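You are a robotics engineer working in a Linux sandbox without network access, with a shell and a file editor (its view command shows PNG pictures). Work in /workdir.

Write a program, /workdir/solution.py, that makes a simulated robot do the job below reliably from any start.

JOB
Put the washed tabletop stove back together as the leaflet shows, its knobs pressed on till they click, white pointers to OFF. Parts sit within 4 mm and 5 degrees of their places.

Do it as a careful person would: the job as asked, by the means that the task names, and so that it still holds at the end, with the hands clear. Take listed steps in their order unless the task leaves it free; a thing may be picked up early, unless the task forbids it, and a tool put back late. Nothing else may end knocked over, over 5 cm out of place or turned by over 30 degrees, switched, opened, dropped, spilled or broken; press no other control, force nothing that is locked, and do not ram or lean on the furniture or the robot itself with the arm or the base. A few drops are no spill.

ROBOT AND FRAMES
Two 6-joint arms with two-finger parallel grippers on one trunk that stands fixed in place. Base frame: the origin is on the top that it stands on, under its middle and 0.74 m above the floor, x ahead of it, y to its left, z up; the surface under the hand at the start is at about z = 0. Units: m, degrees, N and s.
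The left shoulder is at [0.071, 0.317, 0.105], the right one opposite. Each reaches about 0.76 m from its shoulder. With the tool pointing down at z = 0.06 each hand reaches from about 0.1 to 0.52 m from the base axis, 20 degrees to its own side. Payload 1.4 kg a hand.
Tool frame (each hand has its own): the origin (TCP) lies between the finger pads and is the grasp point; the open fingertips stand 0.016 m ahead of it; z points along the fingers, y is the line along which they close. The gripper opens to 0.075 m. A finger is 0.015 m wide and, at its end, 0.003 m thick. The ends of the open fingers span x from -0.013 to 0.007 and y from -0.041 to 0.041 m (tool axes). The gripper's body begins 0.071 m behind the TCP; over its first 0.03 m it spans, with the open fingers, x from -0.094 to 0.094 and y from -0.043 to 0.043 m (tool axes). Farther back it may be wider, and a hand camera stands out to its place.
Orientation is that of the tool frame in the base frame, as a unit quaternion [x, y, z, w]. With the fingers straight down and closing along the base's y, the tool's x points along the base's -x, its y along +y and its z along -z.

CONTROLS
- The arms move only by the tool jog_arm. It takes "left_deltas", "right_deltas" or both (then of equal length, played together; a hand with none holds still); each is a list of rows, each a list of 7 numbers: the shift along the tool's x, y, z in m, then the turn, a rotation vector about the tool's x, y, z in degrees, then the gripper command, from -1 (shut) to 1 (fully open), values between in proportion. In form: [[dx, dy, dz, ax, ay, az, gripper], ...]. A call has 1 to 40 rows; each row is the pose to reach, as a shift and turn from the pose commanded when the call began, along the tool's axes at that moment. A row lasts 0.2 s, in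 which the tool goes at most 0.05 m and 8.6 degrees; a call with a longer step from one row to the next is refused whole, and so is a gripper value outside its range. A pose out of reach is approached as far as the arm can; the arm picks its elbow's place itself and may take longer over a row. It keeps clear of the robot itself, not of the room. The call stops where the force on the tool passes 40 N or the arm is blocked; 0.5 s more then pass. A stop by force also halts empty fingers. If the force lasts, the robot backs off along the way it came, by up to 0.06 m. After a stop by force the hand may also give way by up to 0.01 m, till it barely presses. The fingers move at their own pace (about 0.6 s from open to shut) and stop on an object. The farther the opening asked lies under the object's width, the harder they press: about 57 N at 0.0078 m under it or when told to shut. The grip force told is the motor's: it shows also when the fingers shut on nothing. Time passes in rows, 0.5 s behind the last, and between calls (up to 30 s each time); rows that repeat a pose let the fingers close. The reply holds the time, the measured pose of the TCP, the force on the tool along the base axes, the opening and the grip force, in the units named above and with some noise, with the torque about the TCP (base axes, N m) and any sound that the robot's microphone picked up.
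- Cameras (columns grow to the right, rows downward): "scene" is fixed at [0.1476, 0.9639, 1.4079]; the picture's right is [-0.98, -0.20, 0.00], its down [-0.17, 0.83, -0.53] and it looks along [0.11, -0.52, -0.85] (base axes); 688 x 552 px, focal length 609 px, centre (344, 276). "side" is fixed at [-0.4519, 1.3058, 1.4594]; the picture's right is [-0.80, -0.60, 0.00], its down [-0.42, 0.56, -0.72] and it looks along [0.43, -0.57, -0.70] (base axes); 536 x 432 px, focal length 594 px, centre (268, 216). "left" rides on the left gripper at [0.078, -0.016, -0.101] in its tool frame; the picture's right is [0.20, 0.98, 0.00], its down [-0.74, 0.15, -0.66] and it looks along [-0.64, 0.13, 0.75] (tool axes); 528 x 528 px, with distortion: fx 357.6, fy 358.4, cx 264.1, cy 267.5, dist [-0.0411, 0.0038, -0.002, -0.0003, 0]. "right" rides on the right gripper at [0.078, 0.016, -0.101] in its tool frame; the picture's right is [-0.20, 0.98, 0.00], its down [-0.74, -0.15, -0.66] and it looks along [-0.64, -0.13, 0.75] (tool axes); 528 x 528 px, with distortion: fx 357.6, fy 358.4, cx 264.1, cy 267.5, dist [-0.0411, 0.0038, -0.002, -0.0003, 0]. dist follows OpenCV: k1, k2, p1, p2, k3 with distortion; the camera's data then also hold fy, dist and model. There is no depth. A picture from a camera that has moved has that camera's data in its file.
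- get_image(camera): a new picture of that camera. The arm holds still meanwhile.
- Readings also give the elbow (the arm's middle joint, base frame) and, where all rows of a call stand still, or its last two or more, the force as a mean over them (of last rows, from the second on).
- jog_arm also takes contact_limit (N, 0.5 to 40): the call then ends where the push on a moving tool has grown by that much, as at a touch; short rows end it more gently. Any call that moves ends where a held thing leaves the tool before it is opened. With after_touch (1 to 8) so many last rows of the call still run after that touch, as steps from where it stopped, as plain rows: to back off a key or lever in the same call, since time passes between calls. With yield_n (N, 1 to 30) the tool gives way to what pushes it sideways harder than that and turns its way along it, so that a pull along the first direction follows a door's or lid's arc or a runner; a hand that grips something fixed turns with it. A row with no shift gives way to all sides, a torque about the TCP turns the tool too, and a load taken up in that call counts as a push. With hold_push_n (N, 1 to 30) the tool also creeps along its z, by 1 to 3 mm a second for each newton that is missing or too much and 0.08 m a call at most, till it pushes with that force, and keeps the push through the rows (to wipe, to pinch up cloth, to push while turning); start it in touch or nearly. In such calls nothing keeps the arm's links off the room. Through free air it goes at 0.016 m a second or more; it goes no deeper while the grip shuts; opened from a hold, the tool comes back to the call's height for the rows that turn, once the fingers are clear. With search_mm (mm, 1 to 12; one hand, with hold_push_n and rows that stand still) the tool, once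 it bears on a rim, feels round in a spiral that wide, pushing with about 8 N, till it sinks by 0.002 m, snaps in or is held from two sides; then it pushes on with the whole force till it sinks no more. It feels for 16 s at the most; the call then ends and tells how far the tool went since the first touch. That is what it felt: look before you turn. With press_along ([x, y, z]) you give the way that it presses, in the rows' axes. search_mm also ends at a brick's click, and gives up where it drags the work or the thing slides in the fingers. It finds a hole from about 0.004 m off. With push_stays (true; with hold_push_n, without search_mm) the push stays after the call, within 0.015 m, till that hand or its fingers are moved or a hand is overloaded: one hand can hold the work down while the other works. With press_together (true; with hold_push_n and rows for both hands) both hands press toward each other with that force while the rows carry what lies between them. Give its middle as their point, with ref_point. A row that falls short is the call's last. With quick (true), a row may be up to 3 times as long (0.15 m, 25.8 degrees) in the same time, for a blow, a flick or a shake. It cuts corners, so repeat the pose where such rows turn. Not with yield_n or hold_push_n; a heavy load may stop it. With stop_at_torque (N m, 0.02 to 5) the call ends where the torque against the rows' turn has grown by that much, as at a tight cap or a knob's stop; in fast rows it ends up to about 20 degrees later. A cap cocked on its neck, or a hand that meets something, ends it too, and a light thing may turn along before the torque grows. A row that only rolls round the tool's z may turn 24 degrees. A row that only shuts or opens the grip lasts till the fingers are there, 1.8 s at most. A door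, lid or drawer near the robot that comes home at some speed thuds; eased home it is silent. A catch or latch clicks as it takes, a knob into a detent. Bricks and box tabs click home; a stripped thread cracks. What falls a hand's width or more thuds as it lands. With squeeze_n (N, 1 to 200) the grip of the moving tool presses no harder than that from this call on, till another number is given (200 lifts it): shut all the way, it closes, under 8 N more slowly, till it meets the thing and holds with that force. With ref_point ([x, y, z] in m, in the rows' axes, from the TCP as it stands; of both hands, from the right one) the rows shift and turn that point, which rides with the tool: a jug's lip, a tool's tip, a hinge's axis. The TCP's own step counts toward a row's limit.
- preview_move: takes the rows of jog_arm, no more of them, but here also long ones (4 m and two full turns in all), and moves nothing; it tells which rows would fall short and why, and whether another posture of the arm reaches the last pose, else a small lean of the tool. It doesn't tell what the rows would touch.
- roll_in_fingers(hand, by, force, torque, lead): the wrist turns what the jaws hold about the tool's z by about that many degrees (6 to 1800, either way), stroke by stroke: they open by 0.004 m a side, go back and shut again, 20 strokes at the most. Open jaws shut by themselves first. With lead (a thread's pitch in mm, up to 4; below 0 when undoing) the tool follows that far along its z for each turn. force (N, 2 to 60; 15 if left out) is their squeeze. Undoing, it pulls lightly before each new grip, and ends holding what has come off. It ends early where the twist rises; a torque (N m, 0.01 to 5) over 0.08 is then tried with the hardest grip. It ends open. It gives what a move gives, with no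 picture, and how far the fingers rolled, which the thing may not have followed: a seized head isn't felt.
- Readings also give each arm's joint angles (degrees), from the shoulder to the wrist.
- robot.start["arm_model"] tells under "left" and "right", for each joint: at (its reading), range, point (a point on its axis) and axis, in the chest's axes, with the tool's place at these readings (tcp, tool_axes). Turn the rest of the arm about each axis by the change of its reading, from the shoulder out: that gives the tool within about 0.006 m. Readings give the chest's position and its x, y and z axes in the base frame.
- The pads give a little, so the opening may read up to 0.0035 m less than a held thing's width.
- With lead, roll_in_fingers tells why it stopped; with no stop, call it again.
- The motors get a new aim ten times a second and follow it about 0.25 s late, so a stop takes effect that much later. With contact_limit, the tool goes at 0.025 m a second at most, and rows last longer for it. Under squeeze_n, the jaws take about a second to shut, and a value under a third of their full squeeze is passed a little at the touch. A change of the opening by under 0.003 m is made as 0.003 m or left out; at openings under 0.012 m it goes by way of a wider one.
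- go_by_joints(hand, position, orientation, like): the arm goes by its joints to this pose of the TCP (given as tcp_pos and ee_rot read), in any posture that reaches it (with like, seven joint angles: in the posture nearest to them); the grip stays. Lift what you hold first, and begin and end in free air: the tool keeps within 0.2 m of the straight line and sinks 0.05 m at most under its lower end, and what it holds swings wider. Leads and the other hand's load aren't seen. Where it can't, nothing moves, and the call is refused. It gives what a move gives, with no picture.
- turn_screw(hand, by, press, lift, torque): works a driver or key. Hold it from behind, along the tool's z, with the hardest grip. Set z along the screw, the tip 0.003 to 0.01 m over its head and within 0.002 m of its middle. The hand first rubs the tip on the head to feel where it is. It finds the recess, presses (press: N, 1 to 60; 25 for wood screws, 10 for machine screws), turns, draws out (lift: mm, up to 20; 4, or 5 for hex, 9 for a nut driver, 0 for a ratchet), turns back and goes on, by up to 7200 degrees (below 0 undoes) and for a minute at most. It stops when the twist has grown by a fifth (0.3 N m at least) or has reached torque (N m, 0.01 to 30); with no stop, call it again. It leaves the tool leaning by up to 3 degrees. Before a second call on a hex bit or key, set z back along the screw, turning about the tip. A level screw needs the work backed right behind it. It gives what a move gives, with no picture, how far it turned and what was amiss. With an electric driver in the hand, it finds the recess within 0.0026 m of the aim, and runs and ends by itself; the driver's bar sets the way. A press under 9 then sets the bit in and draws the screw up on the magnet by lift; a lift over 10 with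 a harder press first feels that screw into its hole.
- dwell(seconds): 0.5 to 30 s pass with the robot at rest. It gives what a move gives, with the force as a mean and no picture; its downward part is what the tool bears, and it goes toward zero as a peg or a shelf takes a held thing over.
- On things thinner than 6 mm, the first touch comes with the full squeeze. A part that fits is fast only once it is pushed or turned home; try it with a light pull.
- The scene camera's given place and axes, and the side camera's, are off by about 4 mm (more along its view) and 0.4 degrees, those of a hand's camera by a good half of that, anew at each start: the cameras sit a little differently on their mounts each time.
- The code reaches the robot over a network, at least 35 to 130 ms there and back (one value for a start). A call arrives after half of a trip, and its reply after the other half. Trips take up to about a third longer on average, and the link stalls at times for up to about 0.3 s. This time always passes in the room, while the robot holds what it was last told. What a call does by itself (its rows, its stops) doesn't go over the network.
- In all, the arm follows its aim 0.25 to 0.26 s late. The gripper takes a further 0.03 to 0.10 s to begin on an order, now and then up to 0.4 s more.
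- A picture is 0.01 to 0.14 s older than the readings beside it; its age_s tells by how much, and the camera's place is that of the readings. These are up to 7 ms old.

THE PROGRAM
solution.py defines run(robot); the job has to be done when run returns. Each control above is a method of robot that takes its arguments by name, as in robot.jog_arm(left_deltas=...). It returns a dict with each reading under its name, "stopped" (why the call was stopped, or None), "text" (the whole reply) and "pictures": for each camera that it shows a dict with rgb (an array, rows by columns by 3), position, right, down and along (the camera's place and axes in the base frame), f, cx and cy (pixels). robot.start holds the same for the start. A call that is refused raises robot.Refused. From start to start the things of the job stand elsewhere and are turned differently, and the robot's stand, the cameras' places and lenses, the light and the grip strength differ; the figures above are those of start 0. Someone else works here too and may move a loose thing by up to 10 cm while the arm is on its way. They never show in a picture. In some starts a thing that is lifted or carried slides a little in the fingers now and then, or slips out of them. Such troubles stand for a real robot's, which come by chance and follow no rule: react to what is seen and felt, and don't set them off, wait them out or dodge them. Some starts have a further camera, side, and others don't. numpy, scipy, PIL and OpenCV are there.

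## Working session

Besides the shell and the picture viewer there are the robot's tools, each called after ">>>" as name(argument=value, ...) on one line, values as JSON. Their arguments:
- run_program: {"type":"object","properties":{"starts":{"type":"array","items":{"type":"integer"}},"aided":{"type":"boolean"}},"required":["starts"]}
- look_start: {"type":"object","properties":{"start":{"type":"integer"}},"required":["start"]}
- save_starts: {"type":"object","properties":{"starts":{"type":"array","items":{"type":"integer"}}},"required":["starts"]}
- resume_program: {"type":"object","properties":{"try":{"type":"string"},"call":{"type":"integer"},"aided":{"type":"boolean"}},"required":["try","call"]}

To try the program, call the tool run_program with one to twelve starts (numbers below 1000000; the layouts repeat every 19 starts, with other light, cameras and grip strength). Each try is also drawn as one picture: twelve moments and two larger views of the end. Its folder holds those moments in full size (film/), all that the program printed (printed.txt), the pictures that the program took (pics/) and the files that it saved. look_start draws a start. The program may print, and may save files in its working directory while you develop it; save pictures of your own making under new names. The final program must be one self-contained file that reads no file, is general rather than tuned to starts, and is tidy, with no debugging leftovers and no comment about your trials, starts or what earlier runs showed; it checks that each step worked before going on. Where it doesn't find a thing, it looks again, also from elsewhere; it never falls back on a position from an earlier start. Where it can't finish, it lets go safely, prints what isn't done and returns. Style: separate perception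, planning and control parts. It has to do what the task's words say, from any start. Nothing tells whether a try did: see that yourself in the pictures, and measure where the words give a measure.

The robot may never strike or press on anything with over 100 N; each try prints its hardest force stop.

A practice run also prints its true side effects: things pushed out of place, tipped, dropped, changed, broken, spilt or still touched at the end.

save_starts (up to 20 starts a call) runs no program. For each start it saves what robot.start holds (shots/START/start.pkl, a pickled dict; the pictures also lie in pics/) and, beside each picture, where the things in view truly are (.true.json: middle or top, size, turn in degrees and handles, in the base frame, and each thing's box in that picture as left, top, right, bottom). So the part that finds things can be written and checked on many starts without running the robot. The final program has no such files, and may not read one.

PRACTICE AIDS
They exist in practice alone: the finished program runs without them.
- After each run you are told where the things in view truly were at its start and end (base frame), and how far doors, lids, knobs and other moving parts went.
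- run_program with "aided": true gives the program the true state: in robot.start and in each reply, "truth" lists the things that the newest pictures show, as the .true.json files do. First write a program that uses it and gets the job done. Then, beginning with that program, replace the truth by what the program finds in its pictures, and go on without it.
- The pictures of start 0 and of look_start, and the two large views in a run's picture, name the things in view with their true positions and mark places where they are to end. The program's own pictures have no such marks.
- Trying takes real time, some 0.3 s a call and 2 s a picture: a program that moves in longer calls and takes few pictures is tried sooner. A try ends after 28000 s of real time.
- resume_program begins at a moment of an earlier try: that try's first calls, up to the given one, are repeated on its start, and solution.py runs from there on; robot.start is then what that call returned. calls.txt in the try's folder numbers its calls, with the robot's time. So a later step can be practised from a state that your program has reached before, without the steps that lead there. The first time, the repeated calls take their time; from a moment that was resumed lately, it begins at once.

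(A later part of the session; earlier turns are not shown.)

>>> run_program(starts=[204,223,242,196,191,193,195,205], aided=true)

```text
start 204: the program ran to its end; ended at 877 s after 293 calls; force stops 0; side effects: none; picture: runs/025_start204/film.png
truly, at the start (base frame, m): green tabletop stove middle [0.263, -0.001, 0.04], turned -89.0 degrees; drip bowl middle [0.414, -0.386, 0.017], turned -89.0 degrees; large flame ring middle [0.415, 0.375, 0.019], turned -90.0 degrees; large flame cover middle [0.299, -0.373, 0.017], turned -89.0 degrees; pot support middle [0.29, 0.5, 0.033], turned -90.0 degrees; drip bowl middle [0.361, -0.601, 0.017], turned 70.0 degrees; small flame ring middle [0.508, 0.262, 0.019], turned 117.0 degrees; small flame cover middle [0.24, -0.424, 0.017], turned -89.0 degrees; pot support middle [0.29, 0.34, 0.033], turned -90.0 degrees; drip bowl middle [0.196, -0.557, 0.017], turned 174.0 degrees; medium flame ring middle [0.388, 0.45, 0.019], turned 96.0 degrees; medium flame cover middle [0.208, -0.354, 0.017], turned -89.0 degrees; pot support middle [0.51, 0.528, 0.032], turned -156.0 degrees; wind guard middle [0.343, -0.288, 0.048], turned 1.0 degrees; red stove knob middle [0.129, 0.351, 0.019], turned -165.0 degrees; red stove knob middle [0.086, 0.477, 0.013], turned -167.0 degrees
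truly, at the end (base frame, m): green tabletop stove middle [0.263, -0.001, 0.04], turned -89.0 degrees; drip bowl middle [0.414, -0.386, 0.017], turned -89.0 degrees; large flame ring middle [0.415, 0.375, 0.019], turned -90.0 degrees; large flame cover middle [0.299, -0.373, 0.017], turned -89.0 degrees; pot support middle [0.29, 0.5, 0.033], turned -90.0 degrees; drip bowl middle [0.361, -0.601, 0.017], turned 70.0 degrees; small flame ring middle [0.508, 0.262, 0.019], turned 117.0 degrees; small flame cover middle [0.24, -0.424, 0.017], turned -89.0 degrees; pot support middle [0.291, 0.338, 0.033], turned -91.0 degrees; drip bowl middle [0.196, -0.557, 0.017], turned 174.0 degrees; medium flame ring middle [0.388, 0.45, 0.019], turned 96.0 degrees; medium flame cover middle [0.208, -0.354, 0.017], turned -89.0 degrees; pot support middle [0.51, 0.528, 0.032], turned -156.0 degrees; wind guard middle [0.343, -0.288, 0.048], turned 1.0 degrees; red stove knob middle [0.175, 0.142, 0.071], turned -90.0 degrees; red stove knob middle [0.178, -0.003, 0.071], turned -86.0 degrees
108 Setback: the knob isn't under the hand
152 Setback: the fingers didn't get down to the knob
165 Setback: the left arm was held up: out of reach
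181 Setback: the fingers didn't get down to the knob
183 Setback: the left arm was held up: stopped in row 1 (left hand): the arm was blocked (arm near the robot's body); the commanded pose is now the measured one
183 REFUSED go_by_joints it found no way there; nothing moved
194 Setback: the left arm was held up: out of reach
195 REFUSED go_by_joints it found no way there; nothing moved
208 Setback: the left arm was held up: out of reach
208 Setback: no knob could be put on
208 REFUSED go_by_joints it found no way there; nothing moved
220 Setback: the left arm was held up: out of reach
290 Not put on: drip bowl, drip bowl, drip bowl, large flame ring, small flame ring, medium flame ring, large flame cover, small flame cover, medium flame cover, pot support, pot support, pot support, wind guard.
290 cpu 258 clock 876.9

start 223: the program ran to its end; ended at 1460 s after 499 calls; force stops 0; side effects: none; picture: runs/025_start223/film.png
truly, at the start (base frame, m): green tabletop stove middle [0.263, -0.001, 0.04], turned -89.0 degrees; drip bowl middle [0.414, -0.386, 0.017], turned -89.0 degrees; large flame ring middle [0.415, 0.375, 0.019], turned -90.0 degrees; large flame cover middle [0.299, -0.373, 0.017], turned -89.0 degrees; pot support middle [0.29, 0.5, 0.033], turned -90.0 degrees; drip bowl middle [0.361, -0.601, 0.017], turned 70.0 degrees; small flame ring middle [0.508, 0.262, 0.019], turned 117.0 degrees; small flame cover middle [0.24, -0.424, 0.017], turned -89.0 degrees; pot support middle [0.29, 0.34, 0.033], turned -90.0 degrees; drip bowl middle [0.196, -0.557, 0.017], turned 174.0 degrees; medium flame ring middle [0.388, 0.45, 0.019], turned 96.0 degrees; pot support middle [0.51, 0.528, 0.032], turned -156.0 degrees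; wind guard middle [0.343, -0.288, 0.048], turned 1.0 degrees; red stove knob middle [0.129, 0.351, 0.019], turned -165.0 degrees; red stove knob middle [0.086, 0.477, 0.013], turned -167.0 degrees; red stove knob middle [0.198, 0.3, 0.023], turned 86.0 degrees
truly, at the end (base frame, m): green tabletop stove middle [0.263, -0.001, 0.04], turned -89.0 degrees; drip bowl middle [0.414, -0.386, 0.017], turned -89.0 degrees; large flame ring middle [0.415, 0.375, 0.019], turned -90.0 degrees; large flame cover middle [0.299, -0.373, 0.017], turned -89.0 degrees; pot support middle [0.291, 0.501, 0.033], turned -90.0 degrees; drip bowl middle [0.361, -0.601, 0.017], turned 70.0 degrees; small flame ring middle [0.508, 0.262, 0.019], turned 117.0 degrees; small flame cover middle [0.24, -0.424, 0.017], turned -89.0 degrees; pot support middle [0.306, 0.328, 0.033], turned -87.0 degrees; drip bowl middle [0.196, -0.557, 0.017], turned 174.0 degrees; medium flame ring middle [0.388, 0.45, 0.019], turned 96.0 degrees; pot support middle [0.51, 0.528, 0.032], turned -156.0 degrees; wind guard middle [0.343, -0.288, 0.048], turned 1.0 degrees; red stove knob middle [0.175, 0.142, 0.071], turned -89.0 degrees; red stove knob middle [0.178, -0.003, 0.071], turned -89.0 degrees; red stove knob middle [0.182, -0.148, 0.071], turned -88.0 degrees
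149 Setback: the knob doesn't go home
237 Setback: the left arm was held up: out of reach
251 Setback: the left arm was held up: out of reach
254 Setback: the left arm was held up: out of reach
265 Setback: the left arm was held up: out of reach
268 Setback: the left arm was held up: out of reach
279 Setback: the left arm was held up: out of reach
287 Setback: the left arm was held up: out of reach
287 Setback: no knob could be put on
297 Setback: the left arm was held up: out of reach
309 Setback: the left arm was held up: out of reach
310 REFUSED go_by_joints it found no way there; nothing moved
325 Setback: the left arm was held up: out of reach
328 Setback: the left arm was held up: out of reach
339 Setback: the left arm was held up: out of reach
353 Setback: the left arm was held up: out of reach
353 Setback: no knob could be put on
353 REFUSED go_by_joints it found no way there; nothing moved
365 Setback: the left arm was held up: out of reach
371 Setback: the left arm was held up: out of reach
372 REFUSED go_by_joints it found no way there; nothing moved
377 Setback: the left arm was held up: out of reach
391 Setback: the left arm was held up: out of reach
399 Setback: the left arm was held up: out of reach
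399 Setback: no knob could be put on
409 Setback: the left arm was held up: out of reach
410 REFUSED go_by_joints it found no way there; nothing moved
421 Setback: the left arm was held up: out of reach
429 Setback: the left arm was held up: out of reach
495 Not put on: drip bowl, drip bowl, drip bowl, large flame ring, small flame ring, medium flame ring, large flame cover, small flame cover, medium flame cover, pot support, pot support, pot support, wind guard.
495 cpu 421 clock 1460.2

start 242: the program ran to its end; ended at 959 s after 342 calls; force stops 0; side effects: none; picture: runs/025_start242/film.png
truly, at the start (base frame, m): green tabletop stove middle [0.263, -0.001, 0.04], turned -89.0 degrees; drip bowl middle [0.414, -0.386, 0.017], turned -89.0 degrees; large flame ring middle [0.415, 0.375, 0.019], turned -90.0 degrees; large flame cover middle [0.299, -0.373, 0.017], turned -89.0 degrees; pot support middle [0.29, 0.5, 0.033], turned -90.0 degrees; drip bowl middle [0.361, -0.601, 0.017], turned 70.0 degrees; small flame ring middle [0.508, 0.262, 0.019], turned 117.0 degrees; small flame cover middle [0.24, -0.424, 0.017], turned -89.0 degrees; pot support middle [0.29, 0.34, 0.033], turned -90.0 degrees; drip bowl middle [0.196, -0.557, 0.017], turned 174.0 degrees; medium flame ring middle [0.388, 0.45, 0.019], turned 96.0 degrees; medium flame cover middle [0.208, -0.354, 0.017], turned -89.0 degrees; pot support middle [0.51, 0.528, 0.032], turned -156.0 degrees; wind guard middle [0.343, -0.288, 0.048], turned 1.0 degrees; red stove knob middle [0.129, 0.351, 0.019], turned -165.0 degrees; red stove knob middle [0.086, 0.477, 0.013], turned -167.0 degrees
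truly, at the end (base frame, m): green tabletop stove middle [0.263, -0.001, 0.04], turned -89.0 degrees; drip bowl middle [0.414, -0.386, 0.017], turned -89.0 degrees; large flame ring middle [0.415, 0.375, 0.019], turned -90.0 degrees; large flame cover middle [0.299, -0.373, 0.017], turned -89.0 degrees; pot support middle [0.29, 0.5, 0.033], turned -90.0 degrees; drip bowl middle [0.361, -0.601, 0.017], turned 70.0 degrees; small flame ring middle [0.508, 0.262, 0.019], turned 117.0 degrees; small flame cover middle [0.24, -0.424, 0.017], turned -89.0 degrees; pot support middle [0.296, 0.336, 0.033], turned -94.0 degrees; drip bowl middle [0.196, -0.557, 0.017], turned 174.0 degrees; medium flame ring middle [0.388, 0.45, 0.019], turned 96.0 degrees; medium flame cover middle [0.208, -0.354, 0.017], turned -89.0 degrees; pot support middle [0.511, 0.528, 0.032], turned -156.0 degrees; wind guard middle [0.343, -0.288, 0.048], turned 1.0 degrees; red stove knob middle [0.175, 0.142, 0.071], turned -89.0 degrees; red stove knob middle [0.178, -0.003, 0.071], turned -89.0 degrees
139 Setback: the knob doesn't go home
222 Setback: the left arm was held up: out of reach
223 REFUSED go_by_joints it found no way there; nothing moved
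236 Setback: the left arm was held up: out of reach
250 Setback: the left arm was held up: out of reach
264 Setback: the left arm was held up: out of reach
265 REFUSED go_by_joints it found no way there; nothing moved
272 Setback: the left arm was held up: out of reach
272 Setback: no knob could be put on
340 Not put on: drip bowl, drip bowl, drip bowl, large flame ring, small flame ring, medium flame ring, large flame cover, small flame cover, medium flame cover, pot support, pot support, pot support, wind guard.
340 cpu 219 clock 959.2

start 196: the program ran to its end; ended at 471 s after 186 calls; force stops 0; side effects: none; picture: runs/025_start196/film.png
truly, at the start (base frame, m): green tabletop stove middle [0.271, 0.092, 0.04], turned -88.0 degrees; drip bowl middle [0.529, -0.262, 0.016], turned -90.0 degrees; large flame ring middle [0.418, 0.483, 0.019], turned -89.0 degrees; large flame cover middle [0.27, -0.492, 0.017], turned -15.0 degrees; pot support middle [0.244, 0.642, 0.033], turned 159.0 degrees; drip bowl middle [0.478, -0.416, 0.017], turned 56.0 degrees; small flame ring middle [0.532, 0.5, 0.015], turned 129.0 degrees; small flame cover middle [0.269, -0.334, 0.017], turned 51.0 degrees; pot support middle [0.293, 0.447, 0.033], turned -89.0 degrees; drip bowl middle [0.143, -0.436, 0.017], turned 168.0 degrees; medium flame ring middle [0.419, 0.406, 0.019], turned -89.0 degrees; medium flame cover middle [0.258, -0.247, 0.017], turned -20.0 degrees; pot support middle [0.418, 0.643, 0.033], turned -5.0 degrees; wind guard middle [0.331, -0.188, 0.048], turned 1.0 degrees; red stove knob middle [0.125, 0.416, 0.013], turned 11.0 degrees; red stove knob middle [0.081, 0.473, 0.013], turned 104.0 degrees
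truly, at the end (base frame, m): green tabletop stove middle [0.271, 0.092, 0.04], turned -88.0 degrees; drip bowl middle [0.529, -0.262, 0.016], turned -90.0 degrees; large flame ring middle [0.418, 0.483, 0.019], turned -89.0 degrees; large flame cover middle [0.27, -0.492, 0.017], turned -15.0 degrees; pot support middle [0.244, 0.642, 0.033], turned 159.0 degrees; drip bowl middle [0.478, -0.416, 0.017], turned 56.0 degrees; small flame ring middle [0.532, 0.5, 0.015], turned 129.0 degrees; small flame cover middle [0.269, -0.334, 0.017], turned 51.0 degrees; pot support middle [0.293, 0.447, 0.033], turned -89.0 degrees; drip bowl middle [0.143, -0.436, 0.017], turned 168.0 degrees; medium flame ring middle [0.419, 0.406, 0.019], turned -89.0 degrees; medium flame cover middle [0.258, -0.247, 0.017], turned -20.0 degrees; pot support middle [0.418, 0.643, 0.033], turned -5.0 degrees; wind guard middle [0.331, -0.188, 0.048], turned 1.0 degrees; red stove knob middle [0.186, 0.088, 0.071], turned -88.0 degrees; red stove knob middle [0.181, 0.233, 0.071], turned -86.0 degrees
186 Not put on: drip bowl, drip bowl, drip bowl, large flame ring, small flame ring, medium flame ring, large flame cover, small flame cover, medium flame cover, pot support, pot support, pot support, wind guard.
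186 cpu 66 clock 470.7

start 191: the program ran to its end; ended at 434 s after 178 calls; force stops 0; side effects: none; picture: runs/025_start191/film.png
truly, at the start (base frame, m): green tabletop stove middle [0.31, 0.001, 0.04], turned -87.0 degrees; drip bowl middle [0.475, -0.402, 0.017], turned 78.0 degrees; large flame ring middle [0.455, 0.331, 0.019], turned 151.0 degrees; large flame cover middle [0.352, -0.371, 0.017], turned -90.0 degrees; pot support middle [0.34, 0.5, 0.033], turned -90.0 degrees; drip bowl middle [0.525, -0.611, 0.016], turned -103.0 degrees; small flame ring middle [0.557, 0.372, 0.019], turned 108.0 degrees; small flame cover middle [0.319, -0.468, 0.017], turned 0.0 degrees; pot support middle [0.337, 0.357, 0.033], turned 84.0 degrees; drip bowl middle [0.23, -0.583, 0.017], turned -100.0 degrees; medium flame ring middle [0.549, 0.255, 0.017], turned 38.0 degrees; medium flame cover middle [0.262, -0.352, 0.017], turned -90.0 degrees; pot support middle [0.522, 0.54, 0.033], turned -65.0 degrees; wind guard middle [0.396, -0.287, 0.048], turned 0.0 degrees; red stove knob middle [0.155, 0.402, 0.013], turned -71.0 degrees; red stove knob middle [0.178, 0.467, 0.019], turned 9.0 degrees
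truly, at the end (base frame, m): green tabletop stove middle [0.31, 0.001, 0.04], turned -87.0 degrees; drip bowl middle [0.475, -0.402, 0.017], turned 78.0 degrees; large flame ring middle [0.315, 0.146, 0.076], turned 121.0 degrees; large flame cover middle [0.352, -0.371, 0.017], turned -90.0 degrees; pot support middle [0.34, 0.5, 0.033], turned -90.0 degrees; drip bowl middle [0.525, -0.611, 0.016], turned -103.0 degrees; small flame ring middle [0.321, 0.001, 0.076], turned 49.0 degrees; small flame cover middle [0.319, -0.468, 0.017], turned 0.0 degrees; pot support middle [0.337, 0.357, 0.033], turned 84.0 degrees; drip bowl middle [0.23, -0.583, 0.017], turned -100.0 degrees; medium flame ring middle [0.328, -0.144, 0.076], turned -63.0 degrees; medium flame cover middle [0.262, -0.352, 0.017], turned -90.0 degrees; pot support middle [0.522, 0.54, 0.033], turned -65.0 degrees; wind guard middle [0.396, -0.287, 0.048], turned 0.0 degrees; red stove knob middle [0.155, 0.402, 0.013], turned -71.0 degrees; red stove knob middle [0.178, 0.467, 0.019], turned 9.0 degrees
178 Not put on: drip bowl, drip bowl, drip bowl, large flame cover, small flame cover, medium flame cover, pot support, pot support, pot support, wind guard, knob, knob, knob.
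178 cpu 47 clock 434.0

start 193: the program ran to its end; ended at 577 s after 232 calls; force stops 0; side effects: none; picture: runs/025_start193/film.png
truly, at the start (base frame, m): green tabletop stove middle [0.33, -0.195, 0.04], turned -86.0 degrees; drip bowl middle [0.569, -0.682, 0.017], turned 169.0 degrees; large flame ring middle [0.558, 0.059, 0.016], turned 12.0 degrees; large flame cover middle [0.358, -0.773, 0.017], turned 152.0 degrees; pot support middle [0.369, 0.323, 0.033], turned -178.0 degrees; drip bowl middle [0.481, -0.815, 0.015], turned -169.0 degrees; small flame ring middle [0.45, 0.157, 0.019], turned -179.0 degrees; small flame cover middle [0.362, -0.651, 0.017], turned -83.0 degrees; pot support middle [0.34, 0.14, 0.033], turned -90.0 degrees; drip bowl middle [0.214, -0.763, 0.017], turned -64.0 degrees; medium flame ring middle [0.465, 0.098, 0.019], turned -90.0 degrees; medium flame cover middle [0.256, -0.545, 0.017], turned -91.0 degrees; pot support middle [0.515, 0.279, 0.033], turned 86.0 degrees; wind guard middle [0.393, -0.484, 0.048], turned -1.0 degrees; red stove knob middle [0.221, 0.25, 0.023], turned -19.0 degrees; red stove knob middle [0.142, 0.166, 0.013], turned -14.0 degrees
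truly, at the end (base frame, m): green tabletop stove middle [0.33, -0.195, 0.04], turned -86.0 degrees; drip bowl middle [0.569, -0.682, 0.017], turned 169.0 degrees; large flame ring middle [0.331, -0.051, 0.076], turned -5.0 degrees; large flame cover middle [0.358, -0.773, 0.017], turned 152.0 degrees; pot support middle [0.369, 0.323, 0.033], turned -178.0 degrees; drip bowl middle [0.481, -0.815, 0.015], turned -169.0 degrees; small flame ring middle [0.341, -0.195, 0.076], turned 114.0 degrees; small flame cover middle [0.362, -0.651, 0.017], turned -83.0 degrees; pot support middle [0.34, 0.14, 0.033], turned -90.0 degrees; drip bowl middle [0.214, -0.763, 0.017], turned -64.0 degrees; medium flame ring middle [0.352, -0.34, 0.076], turned -138.0 degrees; medium flame cover middle [0.256, -0.545, 0.017], turned -91.0 degrees; pot support middle [0.515, 0.279, 0.033], turned 86.0 degrees; wind guard middle [0.393, -0.484, 0.048], turned -1.0 degrees; red stove knob middle [0.221, 0.25, 0.023], turned -19.0 degrees; red stove knob middle [0.142, 0.166, 0.013], turned -14.0 degrees
175 Setback: the large flame ring can't be set down as it is held
176 Setback: the large flame ring can't be set down as it is held
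232 Not put on: drip bowl, drip bowl, drip bowl, large flame cover, small flame cover, medium flame cover, pot support, pot support, pot support, wind guard, knob, knob, knob.
232 cpu 80 clock 577.3

start 195: the program ran to its end; ended at 532 s after 216 calls; force stops 0; side effects: none; picture: runs/025_start195/film.png
truly, at the start (base frame, m): green tabletop stove middle [0.329, -0.1, 0.04], turned -86.0 degrees; drip bowl middle [0.537, -0.537, 0.017], turned 9.0 degrees; large flame ring middle [0.544, 0.266, 0.019], turned 109.0 degrees; large flame cover middle [0.387, -0.501, 0.017], turned -129.0 degrees; pot support middle [0.338, 0.456, 0.033], turned 95.0 degrees; drip bowl middle [0.49, -0.685, 0.017], turned 48.0 degrees; small flame ring middle [0.547, 0.148, 0.015], turned -137.0 degrees; small flame cover middle [0.357, -0.694, 0.017], turned 94.0 degrees; pot support middle [0.321, 0.242, 0.033], turned 175.0 degrees; drip bowl middle [0.224, -0.709, 0.017], turned -139.0 degrees; medium flame ring middle [0.465, 0.198, 0.019], turned -90.0 degrees; medium flame cover middle [0.26, -0.478, 0.017], turned -93.0 degrees; pot support middle [0.519, 0.468, 0.032], turned 172.0 degrees; wind guard middle [0.398, -0.42, 0.048], turned -3.0 degrees; red stove knob middle [0.26, 0.354, 0.023], turned 43.0 degrees; red stove knob middle [0.165, 0.229, 0.013], turned -89.0 degrees
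truly, at the end (base frame, m): green tabletop stove middle [0.329, -0.1, 0.04], turned -86.0 degrees; drip bowl middle [0.537, -0.537, 0.017], turned 9.0 degrees; large flame ring middle [0.331, 0.045, 0.076], turned 73.0 degrees; large flame cover middle [0.387, -0.501, 0.017], turned -129.0 degrees; pot support middle [0.338, 0.456, 0.033], turned 95.0 degrees; drip bowl middle [0.49, -0.685, 0.017], turned 48.0 degrees; small flame ring middle [0.339, -0.1, 0.076], turned -120.0 degrees; small flame cover middle [0.357, -0.694, 0.017], turned 94.0 degrees; pot support middle [0.321, 0.242, 0.033], turned 175.0 degrees; drip bowl middle [0.224, -0.709, 0.017], turned -139.0 degrees; medium flame ring middle [0.35, -0.245, 0.076], turned -106.0 degrees; medium flame cover middle [0.26, -0.478, 0.017], turned -93.0 degrees; pot support middle [0.519, 0.468, 0.032], turned 172.0 degrees; wind guard middle [0.398, -0.42, 0.048], turned -3.0 degrees; red stove knob middle [0.26, 0.354, 0.023], turned 43.0 degrees; red stove knob middle [0.165, 0.229, 0.013], turned -89.0 degrees
216 Not put on: drip bowl, drip bowl, drip bowl, large flame cover, small flame cover, medium flame cover, pot support, pot support, pot support, wind guard, knob, knob, knob.
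216 cpu 71 clock 532.4

start 205: the program ran to its end; ended at 502 s after 207 calls; force stops 0; side effects: none; picture: runs/025_start205/film.png
truly, at the start (base frame, m): green tabletop stove middle [0.313, 0.063, 0.04], turned -91.0 degrees; drip bowl middle [0.513, -0.355, 0.017], turned 72.0 degrees; large flame ring middle [0.565, 0.317, 0.016], turned -177.0 degrees; large flame cover middle [0.4, -0.352, 0.017], turned 93.0 degrees; pot support middle [0.34, 0.55, 0.033], turned -90.0 degrees; drip bowl middle [0.503, -0.571, 0.016], turned 72.0 degrees; small flame ring middle [0.535, 0.39, 0.019], turned -90.0 degrees; small flame cover middle [0.292, -0.424, 0.017], turned 60.0 degrees; pot support middle [0.34, 0.39, 0.033], turned -90.0 degrees; drip bowl middle [0.33, -0.55, 0.017], turned -123.0 degrees; medium flame ring middle [0.461, 0.395, 0.019], turned 72.0 degrees; medium flame cover middle [0.262, -0.304, 0.017], turned -92.0 degrees; pot support middle [0.534, 0.61, 0.031], turned -68.0 degrees; wind guard middle [0.399, -0.244, 0.048], turned -2.0 degrees; red stove knob middle [0.154, 0.473, 0.013], turned 58.0 degrees; red stove knob middle [0.231, 0.605, 0.023], turned 173.0 degrees
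truly, at the end (base frame, m): green tabletop stove middle [0.313, 0.063, 0.04], turned -91.0 degrees; drip bowl middle [0.513, -0.355, 0.017], turned 72.0 degrees; large flame ring middle [0.326, 0.207, 0.076], turned -50.0 degrees; large flame cover middle [0.4, -0.352, 0.017], turned 93.0 degrees; pot support middle [0.34, 0.55, 0.033], turned -90.0 degrees; drip bowl middle [0.503, -0.571, 0.016], turned 72.0 degrees; small flame ring middle [0.324, 0.064, 0.076], turned -94.0 degrees; small flame cover middle [0.292, -0.424, 0.017], turned 60.0 degrees; pot support middle [0.34, 0.39, 0.033], turned -90.0 degrees; drip bowl middle [0.33, -0.55, 0.017], turned -123.0 degrees; medium flame ring middle [0.321, -0.083, 0.076], turned -27.0 degrees; medium flame cover middle [0.262, -0.304, 0.017], turned -92.0 degrees; pot support middle [0.534, 0.61, 0.031], turned -68.0 degrees; wind guard middle [0.399, -0.244, 0.048], turned -2.0 degrees; red stove knob middle [0.154, 0.473, 0.013], turned 58.0 degrees; red stove knob middle [0.231, 0.605, 0.023], turned 173.0 degrees
70 Setback: the medium flame ring isn't under the hand
114 Setback: the left arm was held up: stopped in row 7 (left hand): the held thing left the tool; the commanded pose is now the measured one
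207 Not put on: drip bowl, drip bowl, drip bowl, large flame cover, small flame cover, medium flame cover, pot support, pot support, pot support, wind guard, knob, knob, knob.
207 cpu 68 clock 501.7
```

```bash
cd /workdir; ls; ls src; wc src/*; ls runs | tail -30
```

```text
__pycache__
build.sh
cal1.pkl
cal1.py
cal2.py
cal3.py
cal4.pkl
cal4.py
cal5.pkl
cal5.py
cal_004_start0.pkl
cal_004_start11.pkl
calls.py
det.py
det2.py
dev.py
dims.py
e1.py
ed.py
exp.py
extra_knobs.pkl
final.sh
g1.py
g2.py
g3.py
g4.py
g5.pkl
g5.py
g6.pkl
g6.py
g7.py
g8.py
g9.py
k14.pkl
k14.py
kin.py
leaflets.pkl
lf.py
lf2.py
lf3.py
lf4.py
lib.py
lint.py
m0.py
m1.py
m2.pkl
m2.py
m3.py
meas.py
mont.py
o.py
o1.txt
o2.pkl
o2.py
o2.txt
o3.py
o4.pkl
o4.py
o5.pkl
o5.py
o6.py
only_guard.py
only_pick.py
pics
plan.py
probe.py
runs
shots
solution.py
src
src_016
src_018
src_020
start0
t.py
t2.py
tail1.py
tail2.py
tail3.py
tail4.py
tr.py
v
vis.py
a_base.py
b_models.py
c_vision.py
d_parts.py
e_motion.py
f_grasps.py
g_control.py
h_task.py
i_job.py
   182    927   7253 src/a_base.py
   263   1854  12947 src/b_models.py
   401   2587  20700 src/c_vision.py
   445   3105  22837 src/d_parts.py
   179   1192   9176 src/e_motion.py
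   285   2157  15091 src/f_grasps.py
   179    974   8455 src/g_control.py
   343   1922  17657 src/h_task.py
   454   2390  21910 src/i_job.py
  2731  17108 136026 total
020_start136
020_start138
020_start139
020_start140
020_start141
020_start143
020_start144
020_start147
020_start148
020_start70
021_start0
022_start0
023_start134
024_start153
024_start155
024_start157
024_start158
024_start166
024_start167
024_start172
024_start176
024_start185
025_start191
025_start193
025_start195
025_start196
025_start204
025_start205
025_start223
025_start242
```

```bash
cd /workdir; cat src/g_control.py
```

```text
# ======================================================================
# Control
# ======================================================================
class Setback(Exception):
    """A step didn't work; the caller may look again and repeat it."""


@contextlib.contextmanager
def going_on():
    """Tell of a setback, and go on behind the block."""
    try:
        yield
    except Setback as setback:
        print("Setback:", setback)


def read_pose(reply, name):
    return pose(Rotation.from_quat(reply[name + "_ee_rot"]).as_matrix(), reply[name + "_tcp_pos"])


def posture_of(reply, name):
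    side = SIDE[name]
    j = np.array(reply[name + "_joint angles"]) * DEG
    rough = np.array([-side * j[0], j[1], j[3], j[4], -side * (j[5] - np.pi / 2), -side * j[6]])
    fine = inverse(side, read_pose(reply, name))
    return fine if abs(fine - rough).max() < 0.4 * DEG else rough


class Arm:
    """One arm's readings and commands, in the joint angles that its motors read."""
    LAG = np.array([0.25, 0.55, 0.5, 0.55, 0.4, 0.35]) * DEG     # how far friction keeps a joint behind
    RUN_IN = 1.2 * DEG                                            # how far it must go to lag that steadily

    def __init__(self, robot, name):
        self.robot, self.name, self.side = robot, name, SIDE[name]
        self.clicked = False
        self.read(robot.start)
        self.aim = forward(self.side, self.q)
        self.aim_known = False
        self.opening = FULL_OPENING
        self.bias, self.sway = np.zeros(6), np.zeros((2, 6))
        self.command = self.q
        self.burden = None      # the guard's centre in the tool frame, while the arm bears it

    def read(self, reply):
        self.reply = reply
        self.q = posture_of(reply, self.name)
        self.width = reply[self.name + "_gripper_width"]
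        self.clicked |= any(sound in str(reply.get("heard")) for sound in ("snap", "click"))

    def play(self, poses, openings=None, **options):
        """Send poses as rows of one call; returns why it was cut short, or None."""
        openings = np.full(len(poses), self.opening) if openings is None else openings
        steps = to_vector(inv(self.aim) @ np.asarray(poses)) * ([1] * 3 + [1 / DEG] * 3)
        rows = np.c_[steps, 2 * openings / FULL_OPENING - 1]
        try:
            self.read(self.robot.jog_arm(**{self.name + "_deltas": rows.tolist()}, **options))
        except self.robot.Refused as refusal:
            raise Setback("a move was refused: %s" % refusal) from refusal
        self.aim = poses[-1]
        trouble = self.reply["stopped"] or ("out of reach" if "out of reach" in self.reply["text"] else None)
        if trouble or "hold_push_n" in options:
            self.aim, self.aim_known = forward(self.side, self.q), False
        return trouble

    def run(self, postures, **options):
        """Go through postures, a row each, with rows added where a step would be too long."""
        poses, self.command = [self.aim], postures[-1]
        if self.burden is not None:
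            postures = postures - sag(self.side, postures, self.burden)
        for target in forward(self.side, np.clip(postures, JOINT_LOW - DEG, JOINT_HIGH + DEG)):
            origin, step = poses[-1], to_vector(inv(poses[-1]) @ target)
            count = int(max(norm(step[:3]) / 0.046, norm(step[3:]) / (8 * DEG))) + 1
            poses += [origin @ from_vector(step * (k + 1) / count) for k in range(count)]
        for k in range(1, len(poses), 40):
            stopped = self.play(poses[k:k + 40], **options)
            if stopped:
                return stopped
        return None

    def travel(self, path, speed=1.0):
        """Follow a path of postures, starting and ending gently."""
        places = forward(self.side, path)
        steps = to_vector(inv(places[:-1]) @ places[1:])
        length = np.r_[0, np.cumsum(np.maximum.reduce([
            norm(steps[:, :3]) / 0.04, norm(steps[:, 3:]) / (7 * DEG),
            abs(np.diff(path, axis=0)).max(1) / (8 * DEG)]) + 1e-6)]
        count = int(length[-1] / speed) + 4
        pace = np.minimum(np.minimum(np.arange(1, count + 1), np.arange(count, 0, -1)), 4)
        marks = np.cumsum(pace) / pace.sum() * length[-1]
        rows = np.stack([np.interp(marks, length, column) for column in path.T], 1)
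        self.must(self.run(np.vstack([rows, rows[-1:]])))

    def rehearse(self, path, gate, tolerance):
        """Rows that follow a path exactly from its row number gate on, in spite of friction and sag.

        The arm runs up to the gate until it arrives within the tolerance, and ends at the first row.
        """
        way = np.where(path[-1] >= path[gate], 1, -1)
        fade = np.clip(1 - np.arange(len(path)) / (gate - 1), 0, 1)[:, None]
        lacking = np.maximum(self.RUN_IN - (path[gate - 1] - path[0]) * way, 0)
        rows = path + way * (self.LAG - lacking * fade)
        rows = np.vstack([rows[0] - 2 * way * self.LAG, rows])
        self.bias = np.zeros(6)
        for attempt in range(4):
            self.must(self.run(np.vstack([rows[:1], rows[:gate + 2], rows[gate + 1]]) + self.bias))
            miss = to_vector(inv(forward(self.side, path[gate])) @ forward(self.side, self.q))
            back = rows[gate::-2] + self.bias
            self.bias += (path[gate] - self.q) * (1 if attempt == 0 else 0.7)
            self.must(self.run(np.vstack([back, rows[0] + self.bias])))
            if norm(miss[:3]) + 0.03 * norm(miss[3:]) < tolerance:
                break
        return rows + self.bias

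    def follow(self, path):
        """Go along a short path, each joint led by its lag."""
        lead = np.sign(np.gradient(path, axis=0)) * self.LAG
        self.must(self.run((path + lead + self.bias)[np.r_[:len(path), -1]]))

    def weave(self, path, free=0):
        """Go to and fro through postures.

        The first free ones touch nothing, and teach how to hit each side; else the last lesson holds.
        """
        if free:
            self.sway = np.array([self.command - self.q] * 2)
        for k, (before, q) in enumerate(zip([self.q, *path], path)):
            self.must(self.run(np.linspace(self.command, q + np.sign(q - before) * self.LAG + self.sway[k % 2], 5)[1:]))
            if k < free:
                self.sway[k % 2 if k else slice(None)] += 0.7 * (q - self.q)

    def press(self, down, force):
        """Push straight along a direction in the tool frame, then ease off."""
        self.play([self.aim] * 12, hold_push_n=force, press_along=list(down))
        print("   press", self.reply["stopped"], self.reply.get("heard"))
        self.rezero()

    def feel_round(self, down, reach):
        """Push gently along a direction in the tool frame, circling until the load sinks in; then ease off."""
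        self.play([self.aim] * 6, hold_push_n=6, search_mm=reach / MM, press_along=list(down))
        print("   feel", self.reply["stopped"], self.reply.get("heard"))
        self.rezero()

    def must(self, trouble):
        if trouble:
            raise Setback("the %s arm was held up: %s" % (self.name, trouble))

    def grip(self, opening):
        self.opening = float(np.clip(opening, 0, FULL_OPENING))
        if self.play([self.aim] * 4):
            self.play([self.aim] * 4)

    def shut(self, width):
        """Grip something of a width, in small steps so that the first finger there doesn't flick it away."""
        openings = np.repeat(np.arange(self.opening, max(width - 0.007, 0.012), -0.004), 2)
        self.play([self.aim] * len(openings), openings)
        self.grip(0)

    def open_wide(self):
        if self.opening < FULL_OPENING:
            self.grip(FULL_OPENING)

    def holds(self, width, slack=0.004):
        """Whether the shut fingers have something of about this width between them."""
        return self.opening == 0 and self.width > 0.0008 and abs(self.width - width) < slack

    def rezero(self):
        """Command the pose that the arm has. That ends a push, and makes the command known again after a stop."""
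        here = forward(self.side, self.q)
        try:
            self.read(self.robot.go_by_joints(
                hand=self.name, position=here[:3, 3].tolist(),
                orientation=Rotation.from_matrix(here[:3, :3]).as_quat().tolist(),
                like=list(self.reply[self.name + "_joint angles"])))
        except self.robot.Refused:
            return
        self.aim, self.aim_known = here, True
```

```bash
cd /workdir; cat src/h_task.py
```

```text
# ======================================================================
# Task
# ======================================================================
class Workshop:
    """The robot together with what it knows of the table: moving about, and looking."""
    DRIFT = 0.0012      # how far a calibrated camera may be from where it is believed to be

    def __init__(self, robot):
        self.robot = robot
        self.arms = {name: Arm(robot, name) for name in SIDE}
        self.samples = robot.start["pictures"]
        self.mounts = {name: inv(read_pose(robot.start, name)) @ camera_pose(self.samples[name]) for name in SIDE}
        self.calibration = self.uncalibrated(self.samples["scene"])
        self.leaflet = NEAREST_LEAFLET
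        self.things = []
        self.parked = set()
        self.unseen = {}
        self.tried = []

    def uncalibrated(self, picture):
        """A calibration that knows only roughly where a fixed camera's picture has the stove."""
        return Calibration(self.mounts, guess_stove(View(picture, Lens(picture), camera_pose(picture))))

    @property
    def stove(self):
        return self.calibration.stove

    @property
    def floor(self):
        """The height that hands keep above, for the sake of parts that haven't been found."""
        return 0.095 if self.lacking([GUARD]) else 0.06

    def model(self, arm):
        return self.calibration.arms[arm.name]

    def tool(self, arm):
        return self.model(arm).tool(arm.q)

    def other(self, arm):
        return self.arms["left" if arm.name == "right" else "right"]

    def lens(self, arm):
        return Lens(self.samples[arm.name], self.model(arm).mount, arm.width)

    def bodies(self, without=None):
        return fixtures(self.stove, self.leaflet) + fittings(self.stove) + self.covers(without)

    def covers(self, without=None):
        return [(thing.kind.shape, thing.frame) for thing in self.things if thing is not without]

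    def space(self, arm, without=None, alone=False):
        """The room that an arm has; if it is to be alone, with the other arm taken as parked."""
        other = self.other(arm)
        q = parking(self.space(other)) if alone and other.name not in self.parked else other.q
        return Space(self.model(arm), self.bodies(without), arm_points(other.side, q), self.floor, self.tried)

    def nearest_arm(self, point):
        return min(self.arms.values(), key=lambda arm: norm(point - arm_base(arm.side)))

    def on_stove(self, point):
        return (abs(apply(inv(self.stove), point))[:2] < [PLATE_DEPTH / 2 + 0.005, PLATE_WIDTH / 2 + 0.005]).all()

    def beneath(self, frame):
        """Where a part would lie if it fell straight down."""
        return upright(frame, PLATE_HEIGHT if self.on_stove(frame[:3, 3]) else TABLE_LEVEL)

    # ------------------------------------------------------------------ moving
    def park(self, arm):
        if arm.name not in self.parked:
            self.drive(arm, parking(self.space(arm)))
            self.parked.add(arm.name)

    def park_both(self):
        for arm in sorted(self.arms.values(), key=lambda arm: abs(self.tool(arm)[1, 3])):
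            self.park(arm)

    def move(self, arm, goal, load=None, without=None):
        """Take an arm through free air to a posture, the other arm out of its way first."""
        self.park(self.other(arm))
        self.drive(arm, goal, load, without)

    def drive(self, arm, goal, load=None, without=None):
        self.parked.discard(arm.name)
        if not arm.aim_known:
            arm.rezero()
        path = self.space(arm, without).route(arm.q, goal, arm.width, load)
        if path is None:
            raise Setback("no way was found for the %s arm" % arm.name)
        arm.travel(path, 1.0 if load is None else 0.6)

    def postures(self, arm, tools):
        path, room = self.model(arm).joints(tools)
        if room.min() < -DEG:
            raise Setback("a move is out of the %s arm's reach" % arm.name)
        return path

    def line(self, arm, tool, heights):
        """Postures with the tool at these heights above a pose."""
        return self.postures(arm, pose(pos=np.outer(heights, UP)) @ tool)

    def lift(self, arm, height):
        """Raise the hand straight up by a height, or as far as the arm can."""
        path, room = self.model(arm).joints(pose(pos=np.outer(np.linspace(0, height, 8)[1:], UP)) @ self.tool(arm))
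        gap = own_gap(arm.side, np.vstack([arm.q, path]), arm.width)
        path = path[np.minimum.accumulate((room > -DEG) & (gap[1:] > min(gap[0], 0) - 0.002))]
        if len(path):
            arm.follow(np.vstack([arm.q, path]))

    # ------------------------------------------------------------------ looking
    def picture(self, arm, doubt=None, fewest=np.inf):
        """A view from the hand's camera.

        With a doubt, its pose is set right by the stove in it; if that shows at least the fewest
        words, the calibration learns from it.
        """
        picture = self.robot.get_image(camera=arm.name)["pictures"][arm.name]
        read_camera = camera_pose(picture)
        view = View(picture, self.lens(arm), self.model(arm).camera(arm.q, read_camera))
        if doubt:
            if arm.width > FULL_OPENING - 0.0005:
                self.calibration.add_fingertips(arm.name, view)
            seen, information, words = sight_stove(view, self.stove, doubt, self.covers())
            stove_in_camera = inv(view.frame) @ seen
            if words >= fewest:
                self.calibration.add(arm.name, arm.q, read_camera, stove_in_camera, information)
            view.frame = self.stove @ inv(stove_in_camera)
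        return view

    def calibrate(self, arm, count=8):
        """Look at the stove's lettering from postures as unlike each other as can be.

        Returns the views that show it, their poses taken from the stove.
        """
        used, views = [], []
        while len(views) < count and len(used) < 2 * count:
            model, words = self.model(arm), apply(self.stove, [place for _, place in LETTERING])
            targets = apply(self.stove, [[STEM_X + 0.02, k * BURNER_PITCH / 2, 0] for k in range(-2, 3)])
            q = np.vstack([viewpoints(model, target, [0.2, 0.25, 0.3]) for target in targets])
            seen = coverage(model, self.lens(arm), q, words, 25, 0.4).sum(1)
            weights = [1, 1, 1, 1, 1, 0.4]
            novelty = np.min([norm((q - old) * weights) for old in used], 0) if used else 0.2 * seen
            posture = first_clear(self.space(arm, alone=True), q,
                                  np.where(seen >= 5, -novelty - 0.03 * seen, np.inf), arm.width)
            if posture is None:
                break
            used.append(posture)
            self.move(arm, posture)
            doubt = 0.02 if len(views) < 2 else 0.008 if len(views) < 5 else 0.005
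            view = self.picture(arm, doubt, 5 if len(views) < 2 else 4)
            if len(self.calibration.sightings[arm.name]) > len(views):
                view.frame = inv(self.stove) @ view.frame
                views.append(view)
        if len(views) < 3:
            raise Setback("the %s hand's camera doesn't find the stove" % arm.name)
        return views

    def look_at(self, arm, target, distance=0.18, earlier=(), alone=True):
        """A steep view of a point from about a distance, and from elsewhere than the earlier views.

        If the arm isn't to be alone, the other one stays where it is.
        """
        model = self.model(arm)
        aimed, others = viewpoints(model, target, [0.18, 0.21, 0.24, 0.28, 0.33]), overviews(model)
        q = np.vstack([aimed, others[coverage(model, self.lens(arm), others, target[None], 40, 0.6)[:, 0]]])
        eyes = (model.tool(q) @ model.mount)[:, :3, 3]
        costs = (4 * abs(norm(target - eyes) - distance) + abs(np.arccos(unit(eyes - target)[:, 2]) - 0.45)
                 + 0.2 * abs(q[:, 5]) + (np.arange(len(q)) >= len(aimed))
                 + sum(np.clip(1 - norm(eyes - view.eye) / 0.1, 0, 1) for view in earlier))
        posture = first_clear(self.space(arm, alone=alone), q, costs, FULL_OPENING, 0.015)
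        if posture is None:
            raise Setback("the %s arm can't get a look at a place" % arm.name)
        arm.open_wide()
        (self.move if alone else self.drive)(arm, posture)
        return self.picture(arm, self.DRIFT if target[2] > PLATE_HEIGHT and self.on_stove(target) else None, 4)

    def look_twice(self, arm, target, distance, alone=True):
        """Two views of a point, from different sides."""
        first = self.look_at(arm, target, distance, alone=alone)
        return [first, self.look_at(arm, target, distance, [first], alone)]

    def table_points(self, arm):
        """Places beside the stove that the arm can reach."""
        x, y = (grid.ravel() for grid in np.meshgrid(np.arange(-0.27, 0.31, 0.03), np.arange(0.25, 0.68, 0.03)))
        points = np.c_[x + self.stove[0, 3], y * arm.side + self.stove[1, 3], 0 * x + BOARD_HEIGHT]
        reach = norm((points - arm_base(arm.side))[:, :2])
        return points[(reach > 0.07) & (reach < 0.69)]

    def sweep(self, arm, most):
        """Views over the table on an arm's side, of those places first that have been shown least."""
        points, q = self.table_points(arm), overviews(self.model(arm))
        worth = self.unseen.get(arm.name, np.ones(1))
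        worth = self.unseen[arm.name] = np.resize(worth, len(points)) / worth.max()
        shown = coverage(self.model(arm), self.lens(arm), q, points, 35, 0.45)
        for _ in range(most):
            gain = shown @ worth
            posture = first_clear(self.space(arm, alone=True), q, np.where(gain > 0, -gain, np.inf), arm.width)
            if posture is None or (worth > 0.1).mean() < 0.03:
                return
            chosen = norm(q - posture).argmin()
            worth[shown[chosen]] *= 0.15
            shown[chosen] = False
            self.move(arm, posture)
            yield self.picture(arm)

    # ------------------------------------------------------------------ keeping track of the parts
    def lacking(self, kinds):
        return [kind for kind in kinds if sum(thing.kind is kind for thing in self.things) < len(kind.seats)]

    def has_room(self, thing):
        """Whether a part could really be there, clear of stove, leaflet, walls and robot."""
        least = 0.4 * min(thing.kind.radius, 0.02)
        return all(shape.distance(apply(inv(frame), [thing.middle]))[0] > (0 if shape is CASING else least)
                   for shape, frame in fixtures(self.stove, self.leaflet))

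    def is_gone(self, view, thing):
        covers, ray = self.bodies(thing), thing.middle - view.eye
        if norm(ray) > 0.33 or -unit(ray)[2] < 0.6 or share_in_view(view, thing.kind, thing.frame, covers) < 0.85:
            return False
        again = track(view, thing.kind, thing.frame, [0.005] * 3 + [0.05] * 3, covers, 8)
        return again.score < 0.5 or not has_hue(view, thing.kind, again.frame)

    def take_stock(self, view):
        """Bring the list of the parts that lie beside the stove up to date with a view."""
        screens = [(CASING, self.stove)] + [(thing.kind.shape, thing.frame) for thing in self.things
                                            if thing.kind is GUARD or self.on_stove(thing.middle)]
        found = [thing for thing in find_parts(view, TABLE_LEVEL, screens) if self.has_room(thing)]
        for old in list(self.things):
            lying = old.kind is not GUARD and not self.on_stove(old.middle)
            if lying and not any(overlap(old, new) for new in found) and self.is_gone(view, old):
                self.things.remove(old)
        for new in found:
            rivals = [old for old in self.things if old.seat is None and overlap(old, new)]
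            if all(old.doubtful or merit(new) > merit(old) - 0.08 for old in rivals):
                self.things = [old for old in self.things if old not in rivals] + [new]

    def spot(self, view, kind, last=None):
        """Look in a view for an unlisted part of a kind, lying anyhow; last is where it may have fallen."""
        others = [thing for thing in self.things if not thing.doubtful]
        covers = fixtures(self.stove, self.leaflet) + fittings(self.stove) + [(other.kind.shape, other.frame) for other in others]
        starts = [] if last is None else [last]
        for level in (TABLE_LEVEL, PLATE_HEIGHT + 0.008):
            places = np.vstack([seeds(view, kind.family, level, covers[:2]), rim_seeds(view, kind, level)])
            starts += [shift(*place) for place in places if self.on_stove(place) == (level > PLATE_HEIGHT)
                       and (last is None or norm(place - last[:3, 3]) < 0.14)]
        fits = [fit_fallen(view, kind, start, covers) for start in starts]
        fits = [thing for thing in fits if well_seen(view, thing, covers) and self.has_room(thing)
                and not any(mistakable(view, thing, other) for other in others)]
        if fits:
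            self.things.append(max(fits, key=lambda thing: thing.score))

    def survey(self, kinds, views_per_arm, closely=False):
        """Look over the table on both sides until parts of all the kinds are known."""
        for arm in sorted(self.arms.values(), key=lambda arm: arm.name in self.parked):
            views = []
            for view in self.sweep(arm, views_per_arm):
                self.take_stock(view)
                views.append(view)
                for kind in self.lacking(kinds) if closely else ():
                    self.spot(view, kind)
                if not self.lacking(kinds):
                    return
            guard = find_guard(views, BOARD_HEIGHT) if self.lacking([GUARD]) else None
            if guard is not None:
                self.things.append(Thing(GUARD, guard))
            if not self.lacking(kinds):
                return

    def search(self, kind):
        """Look for a missing part: round the stove, then on it, then round it more closely."""
        self.survey([kind], 6)
        if kind is GUARD:
            return
        for y in BURNERS.values():
            if self.lacking([kind]):
                target = apply(self.stove, [0, y * BURNER_PITCH, 0.01])
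                self.spot(self.look_at(self.nearest_arm(target), target, 0.26), kind)
        if self.lacking([kind]):
            self.survey([kind], 6, closely=True)

    def locate(self, thing, arm):
        """Look closely where a part is believed to be, and round there; returns it as found, or None."""
        if thing.kind is GUARD:
            return self.locate_guard(thing)
        thing.doubtful, views, found = True, [], []
        kin = [other for other in self.things if other.kind is thing.kind and other is not thing]
        for distance in (0.16 + 1.1 * thing.kind.radius, 0.3):
            views.append(self.look_at(arm, thing.middle, distance, views))
            for examine in (self.take_stock, functools.partial(self.spot, kind=thing.kind, last=thing.frame)):
                if not found:
                    examine(views[-1])
                    found = [new for new in self.things if new.kind is thing.kind and new is not thing
                             and not any(norm(new.middle - other.middle) < new.kind.radius for other in kin)]
            if found:
                break
        if thing in self.things:
            self.things.remove(thing)
        return min(found, key=lambda new: norm(new.middle - thing.middle), default=None)

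    def see_guard(self, thing, distance=0.21):
        """The guard as two views of either end show it."""
        ends = sorted(apply(thing.frame, [[0, y, 0.05] for y in (-0.195, 0.195)]),
                      key=lambda end: self.nearest_arm(end).name in self.parked)
        views = [view for end in ends for view in self.look_twice(self.nearest_arm(end), end, distance)]
        sight = guard_on_stove if self.on_stove(thing.middle) else standing_guard
        seen = sight(views, thing.frame, self.bodies(thing))
        print("   guard", round(seen.score, 2), show(inv(thing.frame) @ seen.frame))
        return seen

    def locate_guard(self, thing):
        seen = self.see_guard(thing)
        self.things.remove(thing)
        if seen.score < 0.35:
            return None
        self.things.append(seen)
        return seen

    def rests(self, thing, views):
        """Whether a part rests at its pose. The given views are tried first, and new ones are added to them."""
        kind, bodies, tries = thing.kind, self.bodies(thing), []
        if kind is GUARD:
            return self.guard_rests(thing)
        waiting = [view for view in views if norm(view.eye - thing.middle) < 0.3 and view.shows(thing.middle, 0)]
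        for _ in range(len(waiting) + 2):
            if not waiting:
                waiting = [self.look_at(self.nearest_arm(thing.middle), thing.middle, 0.16 + kind.radius, tries)]
                views += waiting
            tries.append(waiting.pop())
            seen = track(tries[-1], kind, thing.frame, [0.003] * 3 + [0.1] * 3, bodies, 8)
            print("   rests", round(seen.score, 2), show(inv(thing.frame) @ seen.frame))
            if rests_at(seen, thing.frame):
                return True
        return False

    def guard_rests(self, thing):
        """Whether the guard stands at its pose; if it doesn't, it is listed where it is seen."""
        for distance in (0.21, 0.27):
            seen = self.see_guard(thing, distance)
            if rests_at(seen, thing.frame):
                return True
        thing.frame = seen.frame
        return False
```

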